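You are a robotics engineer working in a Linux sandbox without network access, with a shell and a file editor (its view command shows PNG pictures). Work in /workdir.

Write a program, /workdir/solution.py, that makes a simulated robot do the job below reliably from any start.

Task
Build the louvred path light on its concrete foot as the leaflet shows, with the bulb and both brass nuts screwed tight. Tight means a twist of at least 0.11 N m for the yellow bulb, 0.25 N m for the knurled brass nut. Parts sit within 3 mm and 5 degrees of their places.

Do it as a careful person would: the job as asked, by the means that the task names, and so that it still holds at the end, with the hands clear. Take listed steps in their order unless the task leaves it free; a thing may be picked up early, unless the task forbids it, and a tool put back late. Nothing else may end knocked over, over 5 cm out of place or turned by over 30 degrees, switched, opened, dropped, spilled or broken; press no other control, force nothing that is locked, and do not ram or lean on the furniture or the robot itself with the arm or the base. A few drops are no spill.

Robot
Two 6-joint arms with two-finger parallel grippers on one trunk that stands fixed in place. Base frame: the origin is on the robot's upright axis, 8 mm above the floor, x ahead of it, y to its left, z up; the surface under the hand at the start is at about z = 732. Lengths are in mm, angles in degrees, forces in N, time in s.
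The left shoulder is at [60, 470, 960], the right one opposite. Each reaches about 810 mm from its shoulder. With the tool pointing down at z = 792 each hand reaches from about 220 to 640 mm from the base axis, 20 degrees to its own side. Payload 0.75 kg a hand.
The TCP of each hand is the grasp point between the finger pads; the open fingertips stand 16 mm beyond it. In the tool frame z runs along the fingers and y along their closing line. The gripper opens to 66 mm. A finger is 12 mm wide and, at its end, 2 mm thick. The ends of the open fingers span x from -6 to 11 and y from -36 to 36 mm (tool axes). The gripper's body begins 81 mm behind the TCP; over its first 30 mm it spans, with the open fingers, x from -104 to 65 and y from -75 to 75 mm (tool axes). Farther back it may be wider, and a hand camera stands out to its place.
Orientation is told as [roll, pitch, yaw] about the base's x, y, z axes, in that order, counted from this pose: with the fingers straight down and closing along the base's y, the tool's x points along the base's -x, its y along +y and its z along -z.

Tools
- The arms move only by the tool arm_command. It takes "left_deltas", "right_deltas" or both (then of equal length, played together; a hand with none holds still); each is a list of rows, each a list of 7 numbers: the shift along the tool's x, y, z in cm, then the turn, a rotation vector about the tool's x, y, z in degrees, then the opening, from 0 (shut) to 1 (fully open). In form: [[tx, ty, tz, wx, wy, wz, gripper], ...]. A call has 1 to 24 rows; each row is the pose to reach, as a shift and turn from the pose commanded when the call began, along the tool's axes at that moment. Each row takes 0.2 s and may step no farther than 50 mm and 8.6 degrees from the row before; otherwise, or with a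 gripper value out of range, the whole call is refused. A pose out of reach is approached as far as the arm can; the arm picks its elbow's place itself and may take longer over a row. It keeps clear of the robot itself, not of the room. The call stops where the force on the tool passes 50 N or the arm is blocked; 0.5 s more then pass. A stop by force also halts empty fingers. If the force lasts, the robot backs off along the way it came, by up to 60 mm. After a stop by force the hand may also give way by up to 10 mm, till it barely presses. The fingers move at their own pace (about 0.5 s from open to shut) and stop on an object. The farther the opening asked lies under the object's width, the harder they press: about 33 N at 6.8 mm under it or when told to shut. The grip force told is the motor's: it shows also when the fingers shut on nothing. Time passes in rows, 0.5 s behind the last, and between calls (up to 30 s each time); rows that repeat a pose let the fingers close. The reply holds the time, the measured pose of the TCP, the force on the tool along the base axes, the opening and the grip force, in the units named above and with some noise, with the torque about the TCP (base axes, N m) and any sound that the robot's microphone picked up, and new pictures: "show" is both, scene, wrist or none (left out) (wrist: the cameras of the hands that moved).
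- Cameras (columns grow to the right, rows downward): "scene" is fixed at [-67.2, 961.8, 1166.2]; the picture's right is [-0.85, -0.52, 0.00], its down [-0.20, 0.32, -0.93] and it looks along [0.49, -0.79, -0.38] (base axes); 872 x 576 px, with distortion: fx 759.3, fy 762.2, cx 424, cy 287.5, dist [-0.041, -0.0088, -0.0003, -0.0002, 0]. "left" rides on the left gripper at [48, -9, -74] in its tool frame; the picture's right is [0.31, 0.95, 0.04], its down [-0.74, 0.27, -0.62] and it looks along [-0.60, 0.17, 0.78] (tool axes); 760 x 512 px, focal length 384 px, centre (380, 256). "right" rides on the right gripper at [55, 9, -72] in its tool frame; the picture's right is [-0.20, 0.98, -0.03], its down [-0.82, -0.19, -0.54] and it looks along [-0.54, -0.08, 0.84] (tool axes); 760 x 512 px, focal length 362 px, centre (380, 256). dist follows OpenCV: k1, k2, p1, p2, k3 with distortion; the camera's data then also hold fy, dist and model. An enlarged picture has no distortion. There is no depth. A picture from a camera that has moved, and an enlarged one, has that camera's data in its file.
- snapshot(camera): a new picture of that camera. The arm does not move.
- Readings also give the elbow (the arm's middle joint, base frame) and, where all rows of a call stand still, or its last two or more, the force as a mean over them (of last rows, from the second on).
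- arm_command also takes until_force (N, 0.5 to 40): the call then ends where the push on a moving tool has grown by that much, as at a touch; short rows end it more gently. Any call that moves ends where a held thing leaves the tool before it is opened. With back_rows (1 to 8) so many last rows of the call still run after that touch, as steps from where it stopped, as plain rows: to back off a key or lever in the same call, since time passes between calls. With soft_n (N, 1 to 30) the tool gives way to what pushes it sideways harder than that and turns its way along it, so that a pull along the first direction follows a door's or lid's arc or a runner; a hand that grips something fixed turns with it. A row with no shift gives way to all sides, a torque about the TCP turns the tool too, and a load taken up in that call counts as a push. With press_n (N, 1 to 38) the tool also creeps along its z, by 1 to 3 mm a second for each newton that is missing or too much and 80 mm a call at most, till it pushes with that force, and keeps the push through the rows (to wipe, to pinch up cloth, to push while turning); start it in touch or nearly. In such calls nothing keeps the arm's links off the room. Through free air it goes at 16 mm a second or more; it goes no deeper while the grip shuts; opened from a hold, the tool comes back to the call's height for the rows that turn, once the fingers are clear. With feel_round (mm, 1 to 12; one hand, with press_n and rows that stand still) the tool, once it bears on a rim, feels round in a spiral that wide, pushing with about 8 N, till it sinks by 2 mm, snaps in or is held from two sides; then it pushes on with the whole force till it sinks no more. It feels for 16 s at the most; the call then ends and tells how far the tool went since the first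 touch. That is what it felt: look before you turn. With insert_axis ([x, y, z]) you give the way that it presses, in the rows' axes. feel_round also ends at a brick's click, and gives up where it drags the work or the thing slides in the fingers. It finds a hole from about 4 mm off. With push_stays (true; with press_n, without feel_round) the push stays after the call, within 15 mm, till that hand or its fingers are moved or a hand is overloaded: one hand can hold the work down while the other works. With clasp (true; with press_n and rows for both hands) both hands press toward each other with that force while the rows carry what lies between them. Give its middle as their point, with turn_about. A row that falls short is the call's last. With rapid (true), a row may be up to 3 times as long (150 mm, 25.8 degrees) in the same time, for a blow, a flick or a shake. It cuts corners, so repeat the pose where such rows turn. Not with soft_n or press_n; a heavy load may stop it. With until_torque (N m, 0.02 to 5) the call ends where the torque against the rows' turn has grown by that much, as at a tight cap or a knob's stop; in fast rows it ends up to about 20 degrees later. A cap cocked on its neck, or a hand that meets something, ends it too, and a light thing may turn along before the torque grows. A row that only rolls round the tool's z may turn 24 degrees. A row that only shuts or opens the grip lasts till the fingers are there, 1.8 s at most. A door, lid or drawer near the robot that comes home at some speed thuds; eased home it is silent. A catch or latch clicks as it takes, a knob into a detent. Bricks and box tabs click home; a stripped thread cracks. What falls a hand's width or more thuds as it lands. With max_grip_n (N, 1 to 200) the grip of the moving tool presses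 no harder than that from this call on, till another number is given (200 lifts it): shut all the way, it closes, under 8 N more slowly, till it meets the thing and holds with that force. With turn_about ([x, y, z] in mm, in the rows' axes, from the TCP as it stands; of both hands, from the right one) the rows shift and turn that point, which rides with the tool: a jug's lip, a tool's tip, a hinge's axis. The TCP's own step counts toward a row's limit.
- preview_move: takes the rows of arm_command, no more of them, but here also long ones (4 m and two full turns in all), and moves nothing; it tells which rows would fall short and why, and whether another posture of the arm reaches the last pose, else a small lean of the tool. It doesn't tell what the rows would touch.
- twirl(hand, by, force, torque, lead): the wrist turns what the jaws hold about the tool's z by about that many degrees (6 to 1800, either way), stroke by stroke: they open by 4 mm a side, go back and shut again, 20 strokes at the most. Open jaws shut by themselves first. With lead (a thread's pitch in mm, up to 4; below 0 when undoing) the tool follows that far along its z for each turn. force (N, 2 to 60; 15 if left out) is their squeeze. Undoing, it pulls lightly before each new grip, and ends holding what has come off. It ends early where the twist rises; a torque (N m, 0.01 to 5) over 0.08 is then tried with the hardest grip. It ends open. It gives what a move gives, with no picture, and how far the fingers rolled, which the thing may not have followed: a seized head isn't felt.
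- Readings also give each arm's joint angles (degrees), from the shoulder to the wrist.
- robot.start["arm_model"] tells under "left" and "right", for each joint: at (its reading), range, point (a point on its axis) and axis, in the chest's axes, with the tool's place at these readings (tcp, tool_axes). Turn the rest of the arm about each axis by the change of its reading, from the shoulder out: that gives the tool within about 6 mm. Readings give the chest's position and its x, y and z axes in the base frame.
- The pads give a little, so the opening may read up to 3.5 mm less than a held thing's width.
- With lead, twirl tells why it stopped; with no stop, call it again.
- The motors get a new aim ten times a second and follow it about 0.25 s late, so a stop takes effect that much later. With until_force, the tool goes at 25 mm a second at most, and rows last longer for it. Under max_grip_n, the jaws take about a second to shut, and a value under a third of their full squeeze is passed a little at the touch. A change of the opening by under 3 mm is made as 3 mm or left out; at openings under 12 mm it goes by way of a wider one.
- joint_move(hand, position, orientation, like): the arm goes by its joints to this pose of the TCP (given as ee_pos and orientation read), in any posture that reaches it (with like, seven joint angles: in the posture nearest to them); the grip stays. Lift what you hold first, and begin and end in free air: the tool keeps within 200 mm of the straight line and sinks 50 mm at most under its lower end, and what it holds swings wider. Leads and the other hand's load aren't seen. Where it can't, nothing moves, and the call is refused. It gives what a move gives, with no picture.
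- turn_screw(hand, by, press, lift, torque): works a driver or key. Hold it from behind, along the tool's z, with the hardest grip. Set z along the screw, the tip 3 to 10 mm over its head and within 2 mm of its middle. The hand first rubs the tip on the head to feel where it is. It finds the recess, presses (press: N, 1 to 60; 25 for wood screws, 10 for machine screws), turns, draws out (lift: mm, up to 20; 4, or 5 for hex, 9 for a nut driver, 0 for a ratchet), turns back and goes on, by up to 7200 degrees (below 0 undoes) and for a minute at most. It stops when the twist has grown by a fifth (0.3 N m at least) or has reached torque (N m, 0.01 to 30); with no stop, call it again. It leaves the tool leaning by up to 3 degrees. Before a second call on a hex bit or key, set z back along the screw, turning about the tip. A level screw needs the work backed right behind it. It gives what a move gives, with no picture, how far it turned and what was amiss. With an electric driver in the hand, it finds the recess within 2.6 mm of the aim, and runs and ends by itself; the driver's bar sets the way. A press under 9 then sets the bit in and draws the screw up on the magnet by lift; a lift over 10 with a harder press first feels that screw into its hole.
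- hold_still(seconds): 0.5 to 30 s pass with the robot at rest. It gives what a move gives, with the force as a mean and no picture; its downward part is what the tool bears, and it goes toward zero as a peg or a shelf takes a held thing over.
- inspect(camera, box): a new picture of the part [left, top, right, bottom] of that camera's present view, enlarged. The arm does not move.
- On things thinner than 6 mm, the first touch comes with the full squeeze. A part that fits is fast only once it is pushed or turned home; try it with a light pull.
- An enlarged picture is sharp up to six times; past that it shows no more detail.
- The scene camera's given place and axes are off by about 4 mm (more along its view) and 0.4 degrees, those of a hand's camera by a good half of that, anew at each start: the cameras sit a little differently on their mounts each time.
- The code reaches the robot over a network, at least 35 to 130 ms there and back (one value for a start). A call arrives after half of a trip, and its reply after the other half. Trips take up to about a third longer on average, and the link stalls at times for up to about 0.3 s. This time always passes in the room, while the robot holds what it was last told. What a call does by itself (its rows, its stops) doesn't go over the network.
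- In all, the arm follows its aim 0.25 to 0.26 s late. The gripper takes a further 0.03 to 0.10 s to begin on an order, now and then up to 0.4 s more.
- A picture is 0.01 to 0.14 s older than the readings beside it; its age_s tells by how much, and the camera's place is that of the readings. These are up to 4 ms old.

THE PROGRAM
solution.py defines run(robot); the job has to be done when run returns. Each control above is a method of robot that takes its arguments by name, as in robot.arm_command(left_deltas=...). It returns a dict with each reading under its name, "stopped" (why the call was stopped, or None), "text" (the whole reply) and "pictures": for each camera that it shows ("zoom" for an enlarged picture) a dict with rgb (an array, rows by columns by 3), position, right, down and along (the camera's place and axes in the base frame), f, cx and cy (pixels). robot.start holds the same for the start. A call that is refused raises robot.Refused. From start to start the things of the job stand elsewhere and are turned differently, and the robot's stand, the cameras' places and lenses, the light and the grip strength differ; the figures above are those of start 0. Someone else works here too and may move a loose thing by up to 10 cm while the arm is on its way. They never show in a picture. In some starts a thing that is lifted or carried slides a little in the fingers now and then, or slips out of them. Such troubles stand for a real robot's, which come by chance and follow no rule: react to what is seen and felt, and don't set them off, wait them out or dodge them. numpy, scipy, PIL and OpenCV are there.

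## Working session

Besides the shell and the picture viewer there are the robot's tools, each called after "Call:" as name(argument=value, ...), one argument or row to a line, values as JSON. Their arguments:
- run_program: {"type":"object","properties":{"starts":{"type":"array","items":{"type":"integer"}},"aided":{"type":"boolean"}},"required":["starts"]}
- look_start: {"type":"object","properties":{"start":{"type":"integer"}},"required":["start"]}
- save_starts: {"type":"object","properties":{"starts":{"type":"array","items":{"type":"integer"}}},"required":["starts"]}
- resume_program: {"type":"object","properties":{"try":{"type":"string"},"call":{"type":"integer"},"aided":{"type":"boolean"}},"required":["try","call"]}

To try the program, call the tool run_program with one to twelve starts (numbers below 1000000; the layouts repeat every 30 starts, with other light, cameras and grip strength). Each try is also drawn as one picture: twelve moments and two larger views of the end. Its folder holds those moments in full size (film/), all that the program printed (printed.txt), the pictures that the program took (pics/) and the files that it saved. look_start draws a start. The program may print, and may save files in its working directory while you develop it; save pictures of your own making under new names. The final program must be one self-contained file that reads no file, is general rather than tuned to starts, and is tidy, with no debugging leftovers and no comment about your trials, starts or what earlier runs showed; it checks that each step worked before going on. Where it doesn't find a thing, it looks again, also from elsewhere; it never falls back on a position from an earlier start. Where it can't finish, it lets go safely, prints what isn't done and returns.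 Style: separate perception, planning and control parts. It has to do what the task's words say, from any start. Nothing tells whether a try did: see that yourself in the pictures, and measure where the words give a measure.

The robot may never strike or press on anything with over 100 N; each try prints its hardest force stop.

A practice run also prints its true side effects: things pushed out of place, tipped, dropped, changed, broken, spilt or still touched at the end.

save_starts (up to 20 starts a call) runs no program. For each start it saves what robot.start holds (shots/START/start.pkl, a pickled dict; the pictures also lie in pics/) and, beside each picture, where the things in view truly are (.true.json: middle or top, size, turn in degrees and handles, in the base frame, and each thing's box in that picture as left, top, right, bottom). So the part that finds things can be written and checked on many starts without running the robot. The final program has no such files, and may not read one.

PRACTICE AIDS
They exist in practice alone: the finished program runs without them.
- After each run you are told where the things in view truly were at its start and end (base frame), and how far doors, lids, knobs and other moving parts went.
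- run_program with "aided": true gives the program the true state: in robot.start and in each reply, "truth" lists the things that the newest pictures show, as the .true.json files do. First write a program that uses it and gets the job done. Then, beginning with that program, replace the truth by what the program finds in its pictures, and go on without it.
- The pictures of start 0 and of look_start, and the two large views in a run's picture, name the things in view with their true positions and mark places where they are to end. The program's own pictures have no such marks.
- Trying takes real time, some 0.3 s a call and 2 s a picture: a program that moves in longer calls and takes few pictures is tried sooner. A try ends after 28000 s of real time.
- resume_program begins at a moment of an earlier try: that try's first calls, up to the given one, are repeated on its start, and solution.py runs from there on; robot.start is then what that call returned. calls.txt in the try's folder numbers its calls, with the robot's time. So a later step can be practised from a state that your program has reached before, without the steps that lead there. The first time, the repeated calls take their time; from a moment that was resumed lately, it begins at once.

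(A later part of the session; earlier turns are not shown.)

View /workdir/dev/m.png

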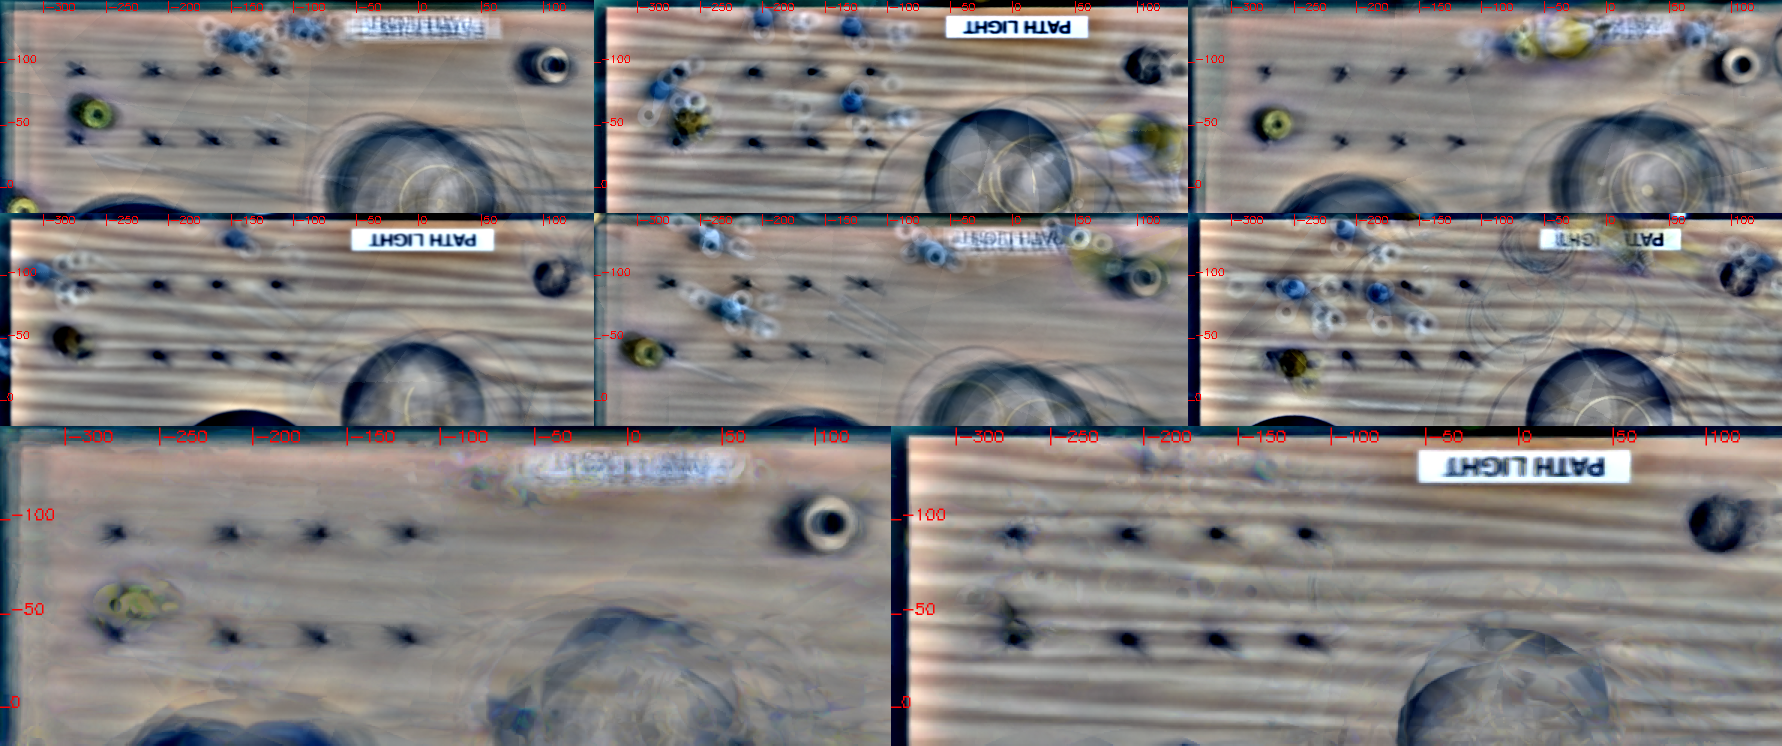

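```bash
cd /workdir && ls -la . src dev runs && cat src/a_geometry.py src/a_shapes.py
```

```text
.:
total 36
drwxr-xr-x  8 agent agent 4096 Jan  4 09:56 .
drwxr-xr-x 22 root  root  4096 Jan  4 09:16 ..
drwxr-xr-x  3 agent agent 4096 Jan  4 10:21 dev
drwxr-xr-x  2 agent agent 4096 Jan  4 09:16 pics
drwxr-xr-x 21 agent agent 4096 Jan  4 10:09 runs
drwxr-xr-x 22 agent agent 4096 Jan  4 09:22 shots
-rw-r--r--  1 agent agent 2474 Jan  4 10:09 solution.py
drwxr-xr-x  2 agent agent 4096 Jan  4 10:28 src
drwxr-xr-x  3 agent agent 4096 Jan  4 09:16 start0

dev:
total 35552
drwxr-xr-x 3 agent agent    4096 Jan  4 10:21 .
drwxr-xr-x 8 agent agent    4096 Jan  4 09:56 ..
drwxr-xr-x 2 agent agent    4096 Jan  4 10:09 __pycache__
-rwxr-xr-x 1 agent agent     237 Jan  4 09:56 build.sh
-rw-r--r-- 1 agent agent    2538 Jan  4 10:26 data.py
-rw-r--r-- 1 agent agent    3142 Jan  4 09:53 design.py
-rw-r--r-- 1 agent agent    1536 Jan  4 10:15 evalcal.py
-rw-r--r-- 1 agent agent     774 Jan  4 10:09 exp.py
-rw-r--r-- 1 agent agent    2110 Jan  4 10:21 fing.py
-rw-r--r-- 1 agent agent    2304 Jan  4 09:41 fitk.py
-rw-r--r-- 1 agent agent    3798 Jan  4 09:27 lib.py
-rw-r--r-- 1 agent agent 1723394 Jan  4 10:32 m.png
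-rw-r--r-- 1 agent agent  837485 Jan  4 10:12 m2.png
-rw-r--r-- 1 agent agent     507 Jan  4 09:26 mont.py
-rw-r--r-- 1 agent agent    4530 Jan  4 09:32 sfm.py
-rw-r--r-- 1 agent agent    1039 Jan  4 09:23 sheet.py
-rw-r--r-- 1 agent agent 2168505 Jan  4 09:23 sheet_left_0.png
-rw-r--r-- 1 agent agent 1938839 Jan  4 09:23 sheet_left_12.png
-rw-r--r-- 1 agent agent 2090617 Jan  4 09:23 sheet_left_16.png
-rw-r--r-- 1 agent agent 2136156 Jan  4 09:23 sheet_left_4.png
-rw-r--r-- 1 agent agent 2272774 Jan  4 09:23 sheet_left_8.png
-rw-r--r-- 1 agent agent 2026920 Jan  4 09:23 sheet_right_0.png
-rw-r--r-- 1 agent agent 2093589 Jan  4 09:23 sheet_right_12.png
-rw-r--r-- 1 agent agent 1983116 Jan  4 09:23 sheet_right_16.png
-rw-r--r-- 1 agent agent 1960701 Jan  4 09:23 sheet_right_4.png
-rw-r--r-- 1 agent agent 1873320 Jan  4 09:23 sheet_right_8.png
-rw-r--r-- 1 agent agent 2690832 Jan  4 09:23 sheet_scene_0.png
-rw-r--r-- 1 agent agent 2523596 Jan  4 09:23 sheet_scene_12.png
-rw-r--r-- 1 agent agent 2743003 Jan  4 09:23 sheet_scene_16.png
-rw-r--r-- 1 agent agent 2556476 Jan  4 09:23 sheet_scene_4.png
-rw-r--r-- 1 agent agent 2630744 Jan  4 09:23 sheet_scene_8.png
-rw-r--r-- 1 agent agent   45742 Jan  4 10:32 sol.py
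-rw-r--r-- 1 agent agent    1146 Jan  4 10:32 t.py
-rw-r--r-- 1 agent agent     892 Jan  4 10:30 t2.py

runs:
total 84
drwxr-xr-x 21 agent agent 4096 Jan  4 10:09 .
drwxr-xr-x  8 agent agent 4096 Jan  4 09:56 ..
drwxr-xr-x  4 agent agent 4096 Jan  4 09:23 002_start0
drwxr-xr-x  4 agent agent 4096 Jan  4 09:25 003_start0
drwxr-xr-x  4 agent agent 4096 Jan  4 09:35 004_start0
drwxr-xr-x  4 agent agent 4096 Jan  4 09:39 004_start1
drwxr-xr-x  4 agent agent 4096 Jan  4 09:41 004_start9
drwxr-xr-x  4 agent agent 4096 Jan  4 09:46 005_start0
drwxr-xr-x  4 agent agent 4096 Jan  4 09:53 006_start0
drwxr-xr-x  4 agent agent 4096 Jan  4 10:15 007_start0
drwxr-xr-x  4 agent agent 4096 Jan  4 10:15 007_start12
drwxr-xr-x  4 agent agent 4096 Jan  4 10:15 007_start13
drwxr-xr-x  4 agent agent 4096 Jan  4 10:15 007_start15
drwxr-xr-x  4 agent agent 4096 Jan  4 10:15 007_start19
drwxr-xr-x  4 agent agent 4096 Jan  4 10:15 007_start2
drwxr-xr-x  4 agent agent 4096 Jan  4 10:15 007_start3
drwxr-xr-x  4 agent agent 4096 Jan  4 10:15 007_start4
drwxr-xr-x  4 agent agent 4096 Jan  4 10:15 007_start6
drwxr-xr-x  4 agent agent 4096 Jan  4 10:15 007_start7
drwxr-xr-x  4 agent agent 4096 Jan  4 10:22 008_start0
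drwxr-xr-x  4 agent agent 4096 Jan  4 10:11 009_start0

src:
total 68
drwxr-xr-x 2 agent agent  4096 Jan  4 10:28 .
drwxr-xr-x 8 agent agent  4096 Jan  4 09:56 ..
-rw-r--r-- 1 agent agent  8274 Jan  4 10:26 a_geometry.py
-rw-r--r-- 1 agent agent  8928 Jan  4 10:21 a_shapes.py
-rw-r--r-- 1 agent agent 15519 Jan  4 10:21 b_calibration.py
-rw-r--r-- 1 agent agent  4529 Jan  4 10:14 c_outline.py
-rw-r--r-- 1 agent agent  3942 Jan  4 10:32 d_finding.py
-rw-r--r-- 1 agent agent  4540 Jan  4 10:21 g_control.py
"""Builds the louvred path light with two soft-jointed arms.

Parts of this file: geometry and kinematics, perception, planning, control, the job.
Lengths are in mm and angles in degrees; a pose is a 4 x 4 matrix in the base frame.
"""
import itertools
from dataclasses import dataclass, field, replace

import cv2
import numpy as np
from scipy import ndimage
from scipy.optimize import least_squares
from scipy.spatial.transform import Rotation

# =====================================================================================
# Geometry and kinematics
# =====================================================================================

HANDS = ("left", "right")
UP = np.array([0.0, 0.0, 1.0])


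def unit(v):
    return v / np.maximum(np.linalg.norm(v, axis=-1, keepdims=True), 1e-12)


def norm(v):
    return np.linalg.norm(v, axis=-1)


def wrap(angle, period=360.0):
    return (angle + period / 2) % period - period / 2


def heading(v):
    return np.degrees(np.arctan2(v[..., 1], v[..., 0]))


def angle_between(a, b):
    return np.degrees(np.arccos(np.clip((unit(a) * unit(b)).sum(-1), -1, 1)))


def turn(axis, angle):
    """Pose(s) turned about the axis "x", "y" or "z"."""
    a = np.radians(np.asarray(angle, float))
    i, j = {"x": (1, 2), "y": (2, 0), "z": (0, 1)}[axis]
    pose = np.tile(np.eye(4), a.shape + (1, 1))
    pose[..., i, i] = pose[..., j, j] = np.cos(a)
    pose[..., j, i] = np.sin(a)
    pose[..., i, j] = -np.sin(a)
    return pose


def shift(offset):
    offset = np.asarray(offset, float)
    pose = np.tile(np.eye(4), offset.shape[:-1] + (1, 1))
    pose[..., :3, 3] = offset
    return pose


def make_pose(rotation, position):
    pose = shift(position)
    pose[..., :3, :3] = rotation
    return pose


def twist(step):
    """Pose from a shift and a rotation vector."""
    return make_pose(Rotation.from_rotvec(step[3:], degrees=True).as_matrix(), step[:3])


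def rotation_vector(pose):
    return Rotation.from_matrix(pose[..., :3, :3]).as_rotvec(degrees=True)


def inverse(pose):
    return np.linalg.inv(pose)


def apply(pose, points):
    return np.asarray(points, float) @ pose[:3, :3].T + pose[:3, 3]


def raised(pose, height):
    return shift(UP * height) @ pose


def blend(a, b, t):
    """The pose at fraction t of the straight way from a to b."""
    partial = Rotation.from_rotvec(t * rotation_vector(inverse(a) @ b), degrees=True).as_matrix()
    return make_pose(a[:3, :3] @ partial, (1 - t) * a[:3, 3] + t * b[:3, 3])


def pose_along(axis, position, x_hint=(1.0, 0.0, 0.0)):
    """A pose whose z is the axis and whose x is near the hint."""
    z = unit(np.asarray(axis, float))
    y = np.cross(z, x_hint)
    y = unit(y if norm(y) > 0.1 else np.cross(z, np.roll(x_hint, 1)))
    return make_pose(np.column_stack([np.cross(y, z), y, z]), position)


def nearest_rotation(matrix):
    u, _, vt = np.linalg.svd(matrix)
    return u @ vt


def circle(count):
    a = (np.arange(count) + 0.5) * 2 * np.pi / count
    return np.column_stack([np.cos(a), np.sin(a), np.zeros(count)])


SHOULDER = {"left": np.array([60.0, 470.0, 960.0]), "right": np.array([60.0, -470.0, 960.0])}
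JOINT_SIGN = {"left": np.array([-1.0, 1, 1, -1, 1, -1]), "right": np.ones(6)}
UPPER_ARM = np.array([59.55, 0.0, 300.0])
FOREARM = 300.0
WRIST_TO_TCP = 199.9
FINGERS_DOWN = turn("y", 180)


def link_poses(hand, joints):
    """Poses of the shoulder, elbow, wrist and tool for joint angles of shape (..., 6)."""
    a = np.moveaxis(np.asarray(joints, float) * JOINT_SIGN[hand], -1, 0)
    shoulder = shift(SHOULDER[hand]) @ turn("z", a[0]) @ turn("y", a[1])
    elbow = shoulder @ shift(UPPER_ARM) @ turn("y", a[2] - 90)
    wrist = elbow @ shift([FOREARM, 0, 0]) @ turn("x", a[3]) @ turn("y", a[4])
    tool = wrist @ turn("x", a[5]) @ shift([WRIST_TO_TCP, 0, 0]) @ turn("y", 90)
    return shoulder, elbow, wrist, tool


def forward(hand, joints):
    return link_poses(hand, joints)[3]


def solve_joints(hand, tool):
    """Elbow-up joint angles for tool pose(s); NaN where the wrist is out of reach."""
    w = tool[..., :3, 3] - WRIST_TO_TCP * tool[..., :3, 2] - SHOULDER[hand]
    upper, span = norm(UPPER_ARM), norm(w)
    crank = np.degrees(np.arctan2(UPPER_ARM[0], UPPER_ARM[2]))

    def corner(a, b, opposite):
        return np.degrees(np.arccos(np.clip((a * a + b * b - opposite ** 2) / (2 * a * b), -1, 1)))

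    waist = heading(w)
    lift = np.degrees(np.arctan2(norm(w[..., :2]), w[..., 2])) - corner(upper, span, FOREARM) - crank
    bend = 180 - corner(upper, FOREARM, span) + crank
    m = turn("y", 90 - lift - bend) @ turn("z", -waist) @ tool @ turn("y", -90)
    wrist = np.degrees([np.arctan2(m[..., 1, 0], -m[..., 2, 0]), np.arccos(np.clip(m[..., 0, 0], -1, 1)),
                        np.arctan2(m[..., 0, 1], m[..., 0, 2])])
    joints = np.stack([waist, lift, bend, *wrist], -1) * JOINT_SIGN[hand]
    return np.where((span < upper + FOREARM)[..., None], joints, np.nan)


def gravity_torques(hand, joints):
    """Rough torque (N m) that the arm's own weight puts on each joint."""
    shoulder, elbow, wrist, tool = link_poses(hand, joints)
    masses = [(0.8, apply(shoulder, 0.68 * UPPER_ARM)), (0.75, apply(elbow, [186, 0, 0])),
              (0.9, apply(tool, [-12, 0, -115]))]
    hinges = [(shoulder, 1, 0), (elbow, 1, 1), (elbow, 0, 2), (wrist, 1, 2), (tool, 2, 2)]
    torques = [0.0]
    for link, axis, first in hinges:
        moment = sum(mass * (centre - link[:3, 3]) for mass, centre in masses[first:])
        torques.append(9.81e-3 * (moment[0] * link[1, axis] - moment[1] * link[0, axis]))
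    return np.array(torques) * JOINT_SIGN[hand]


def read_joints(reply, hand):
    """Joint readings, made finer with the readings of the tool and the elbow."""
    coarse = np.array(reply[hand + "_joint angles"], float)[[0, 1, 3, 4, 5, 6]]
    sway = np.array(reply["chest position"], float) - [0, 0, 960]
    rotation = Rotation.from_euler("xyz", reply[hand + "_orientation"], degrees=True).as_matrix()
    trials = coarse + np.vstack([np.zeros(6), 0.01 * np.eye(6)])
    _, elbow, _, tool = link_poses(hand, trials)
    errors = np.hstack([trials - coarse,
                        0.7 * (tool[:, :3, 3] + sway - reply[hand + "_ee_pos"]),
                        0.1 * (elbow[:, :3, 3] + sway - reply[hand + "_elbow"]),
                        rotation_vector((tool @ FINGERS_DOWN)[:, :3, :3] @ rotation.T)])
    return coarse - np.linalg.lstsq((errors[1:] - errors[0]).T / 0.01, errors[0], rcond=None)[0]


class ArmModel:
    """Relates an arm's readings to where its tool and camera truly are.

    The errors are: six joint offsets, the give of four joints under gravity (per N m), the camera's
    shift and turn on its bracket, the shoulder's shift and turn, and the focal length's relative error.
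    """

    SPREAD = np.array([2.0] * 3 + [4.0] * 3 + [0.04, 0.06, 0.4, 0.4] + [0.25] * 3 + [0.2] * 3
                      + [6.0] * 3 + [0.6, 0.6, 0.01] + [0.003])

    def __init__(self, hand, bracket):
        self.hand = hand
        self.bracket = bracket
        self.errors = np.zeros(len(self.SPREAD))
        self.expected = np.zeros(len(self.SPREAD))

    def joint_error(self, joints, errors=None):
        e = self.errors if errors is None else errors
        return e[:6] + np.r_[0, e[6:10], 0] * gravity_torques(self.hand, joints)

    def true_joints(self, readings):
        return readings + self.joint_error(readings)

    def readings_for(self, joints):
        return joints - self.joint_error(joints - self.errors[:6])

    def mount(self, errors=None):
        """The camera's pose in the tool frame."""
        return self.bracket @ twist((self.errors if errors is None else errors)[10:16])

    def stand(self, errors=None):
        shoulder = shift(SHOULDER[self.hand])
        return shoulder @ twist((self.errors if errors is None else errors)[16:22]) @ inverse(shoulder)

    def camera(self, readings, errors=None):
        joints = readings + self.joint_error(readings, errors)
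        return self.stand(errors) @ forward(self.hand, joints) @ self.mount(errors)

    def tool(self, joints):
        return self.stand() @ forward(self.hand, joints)

    def solve(self, tool):
        return solve_joints(self.hand, inverse(self.stand()) @ tool)
# =====================================================================================
# Shapes of the gripper and of the parts
# =====================================================================================


def slab_corners(slabs):
    """Corners of a convex piece given as cross-sections (z, x from, x to, y from, y to)."""
    return np.array([(x, y, z) for z, *ends in slabs for x in ends[:2] for y in ends[2:]], float)


FULL_OPENING = 66.0
FINGERTIP = np.array([3.0, 0.0, 16.0])
FINGER_PIECES = [  # y counts from the finger's own tip outward
    slab_corners([(16.3, -2, 8.2, -0.2, 2.6), (-35, -20.3, 18.6, 4.8, 24.5), (-40, -22.5, 21, 5.3, 24.5)]),
    slab_corners([(-38, -22, 21.5, 5, 24.5), (-45, -24, 27, 5.5, 24.5), (-50, -25, 29, 6, 24.5),
                  (-55, -26, 28.5, 6, 24.5), (-60, -22, 24, 6, 24.5), (-81, -20, 23, 6, 24.5)])]
FINGER_EDGES = np.array([[(-3.25, 0.32, 12), (-21.14, 5.24, -38)], [(8.82, 4.19, 12), (16.13, 19.75, -24)]])

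ROD_OFFSET = 43.2


class Shape:
    """A turned part. A profile runs counter-clockwise round its section as (radius, height, is a rim).

    The twin is a second profile, a rod or a rod's hole, that stands on both sides on the x axis.
    """

    CELL = 0.25
    BORDER = 12.0

    def __init__(self, name, profile, twin=None, glass=False):
        self.name, self.glass, self.has_twins = name, glass, twin is not None
        self.bodies = [(np.zeros(3), np.array(profile, float))]
        if self.has_twins:
            self.bodies += [(np.array([side * ROD_OFFSET, 0, 0]), np.array(twin, float)) for side in (-1, 1)]
        self.radius, self.height = np.vstack([p for _, p in self.bodies])[:, :2].max(0)
        self.tables = [self._distance_table(p) for _, p in self.bodies]
        self.corners = np.vstack([self._corner_samples(*body) for body in self.bodies])
        self.flanks = np.vstack([self._flank_samples(*body, 0.35 * self.radius ** 0.5) for body in self.bodies])
        self.skin = np.vstack([(x, 0, z) + r * circle(int(1.5 * r) + 3) for body in self.bodies
                               for x, r, z, *_ in self._flank_samples(*body, 4.0, 0.0)])

    def _distance_table(self, profile):
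        size = np.ceil((profile[:, :2].max(0) + [self.BORDER, 2 * self.BORDER]) / self.CELL).astype(int)
        solid = np.zeros(size[::-1], np.uint8)
        cv2.fillPoly(solid, [np.rint((profile[:, :2] + [0, self.BORDER]) / self.CELL).astype(np.int32)], 1)
        return self.CELL * (ndimage.distance_transform_edt(1 - solid) - ndimage.distance_transform_edt(solid) + solid)

    @staticmethod
    def _normals(profile):
        return unit(np.diff(profile[:, :2], axis=0))[:, ::-1] * [1, -1]

    def _corner_samples(self, offset, profile):
        """Rows of (point, tangent, normal before, normal after, is a rim, is of a twin) round each corner."""
        normals, rows = np.pad(self._normals(profile), ((1, 1), (0, 0)), "edge"), []
        for (r, z, rim), before, after in zip(profile, normals, normals[1:]):
            ring = circle(int(14 * r ** 0.5))
            faces = [ring * n[0] + UP * n[1] for n in (before, after)]
            rows.append(np.hstack([offset + ring * r + UP * z, np.cross(UP, ring), *faces,
                                   np.tile([rim, offset.any()], (len(ring), 1))]))
        return np.vstack(rows)

    def _flank_samples(self, offset, profile, spacing, phase=0.5):
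        """Rows of (x of the axis, radius, height, normal) along the profile."""
        rows = []
        for a, b, normal in zip(profile[:, :2], profile[1:, :2], self._normals(profile)):
            count = int(norm(b - a) / spacing + 1 - phase)
            rows += [(offset[0], *(a + (b - a) * (i + phase) / count), *normal) for i in range(count)]
        return np.array(rows).reshape(-1, 5)

    def distance(self, points):
        """Signed distance of points, given in the part's frame."""
        distances = []
        for (offset, _), table in zip(self.bodies, self.tables):
            r = np.hypot(points[..., 0] - offset[0], points[..., 1]) / self.CELL
            z = (points[..., 2] + self.BORDER) / self.CELL
            col, row = np.minimum(r, table.shape[1] - 1), np.clip(z, 0, table.shape[0] - 1)
            distances.append(table[(row + 0.5).astype(int), (col + 0.5).astype(int)]
                             + self.CELL * np.hypot(r - col, z - row))
        return np.min(distances, 0)

    def contour(self, eye):
        """The lines that an eye sees: points, directions across the lines, and which are the twins'."""
        point, tangent, before, after, flags = np.split(self.corners, [3, 6, 9, 12], 1)
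        front = [((eye - point) * n).sum(1) > 0 for n in (before, after)]
        shown = (front[0] != front[1]) | (front[0] & (flags[:, 0] > 0))
        points, across = [point[shown]], [unit(np.cross(tangent, eye - point))[shown]]
        twins = [flags[shown, 1] > 0]
        x, r, z, outward, upward = self.flanks[self.flanks[:, 3] > 0.05].T
        cosine = (r - upward / outward * (eye[2] - z)) / np.hypot(eye[0] - x, eye[1])
        grazed = np.abs(cosine) < 0.95
        for side in (-1, 1):
            a = np.arctan2(eye[1], eye[0] - x) + side * np.arccos(np.clip(cosine, -1, 1))
            points.append(np.column_stack([x + r * np.cos(a), r * np.sin(a), z])[grazed])
            across.append(np.column_stack([outward * np.cos(a), outward * np.sin(a), upward])[grazed])
            twins.append(x[grazed] != 0)
        return np.vstack(points), np.vstack(across), np.concatenate(twins)


def sleeve(radius, height, bore, chamfer):
    return [(bore, chamfer, 1), (bore + chamfer, 0, 1), (radius, 0, 1), (radius, height, 1),
            (bore + chamfer, height, 1), (bore, height - chamfer, 1)]


FOOT_TOP, SOCKET_TOP, ROD_TOP = 37.5, 60.0, 137.0
PLATE_TOP = 16.8
GLOBE_RADIUS, GLOBE_HEIGHT = 16.75, 37.3

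FOOT = Shape("foot", [(0, 0, 0), (58.5, 0, 1), (58.5, FOOT_TOP, 1), (55.75, FOOT_TOP, 1), (28, FOOT_TOP, 1),
                      (28, 47, 1), (26.1, 47, 1), (26.1, FOOT_TOP, 0), (13.25, FOOT_TOP, 1), (13.25, SOCKET_TOP, 1),
                      (7.75, SOCKET_TOP, 1), (6.75, 59, 1), (6.75, 45, 0), (0, 45, 0)],
             twin=[(0, FOOT_TOP, 0), (2.6, FOOT_TOP, 0), (2.6, ROD_TOP - 1.2, 0), (1.4, ROD_TOP, 0), (0, ROD_TOP, 0)])
BULB = Shape("bulb", [(0, 0, 0), (2.7, 0, 0), (6, 4.5, 0), (6.1, 15.4, 1), (8.4, 17.6, 0), (12.7, 26.3, 1)]
             + [(GLOBE_RADIUS * np.cos(a), GLOBE_HEIGHT + GLOBE_RADIUS * np.sin(a), 0)
                for a in np.radians(np.arange(-30, 91, 10))])
JAR = Shape("jar", [(22, 0, 0), (24.3, 0, 1), (24.3, 11, 0), (26.6, 17, 0), (26.6, 84, 1), (24.3, 86.3, 1),
                    (0, 86.3, 0), (0, 83, 0), (22, 83, 0)], glass=True)
TUBE = Shape("tube", sleeve(7.5, 28.2, 3.25, 1.0))
NUT = Shape("nut", sleeve(10.7, 15.0, 2.85, 1.05))
ROD_HOLE = [(4.0, PLATE_TOP, 0), (3.5, PLATE_TOP, 1), (3.5, PLATE_TOP - 0.4, 0)]
RING = Shape("ring", [(28.5, 14, 0), (53.5, 14, 0), (62, 0, 0), (64.6, 0, 1), (55.5, PLATE_TOP, 1),
                      (28.5, PLATE_TOP, 1), (28.5, 14, 0)], twin=ROD_HOLE)
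HOOD = Shape("hood", [(0, 14, 0), (53.5, 14, 0), (65, 0, 0), (67.5, 0, 1), (55.5, PLATE_TOP, 1), (29.5, PLATE_TOP, 1),
                      (8.5, 27.2, 1), (8.5, 42.2, 1), (5.75, 45, 1), (0, 45, 0)], twin=ROD_HOLE)


@dataclass(eq=False)
class Part:
    shape: Shape
    pose: np.ndarray
    scale: float

    @property
    def axis(self):
        return self.pose[:3, 2]

    @property
    def centre(self):
        return self.point(self.shape.height / 2)

    @property
    def size(self):
        """Radius of a ball round it."""
        return self.scale * np.hypot(self.shape.radius, self.shape.height / 2)

    @property
    def skin(self):
        return apply(self.pose, self.shape.skin * self.scale)

    def point(self, height, side=0):
        """A point on its axis, or on that of a rod or hole (side -1 or 1)."""
        return apply(self.pose, self.scale * np.array([side * ROD_OFFSET, 0, height]))

    def local(self, points):
        return (points - self.pose[:3, 3]) @ self.pose[:3, :3] / self.scale

    def distance(self, points):
        return self.scale * self.shape.distance(self.local(points))

    def at(self, pose):
        return replace(self, pose=pose)

    def hides(self, points, eye):
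        """Which points it hides from the eye."""
        rays = unit(eye - points)
        middle = ((self.centre - points) * rays).sum(1)
        half = np.sqrt(np.maximum(self.size ** 2 + middle ** 2 - norm(self.centre - points) ** 2, 0))
        near = np.flatnonzero((half > 0) & (middle + half > 0))
        first = np.maximum(middle - half, 0.5)[near, None]
        depths = first + ((middle + half)[near, None] - first) * np.linspace(0, 1, 40) ** 1.5
        hidden = np.zeros(len(points), bool)
        hidden[near] = (self.distance(points[near, None] + depths[..., None] * rays[near, None]) < -0.3).any(1)
        return hidden
```

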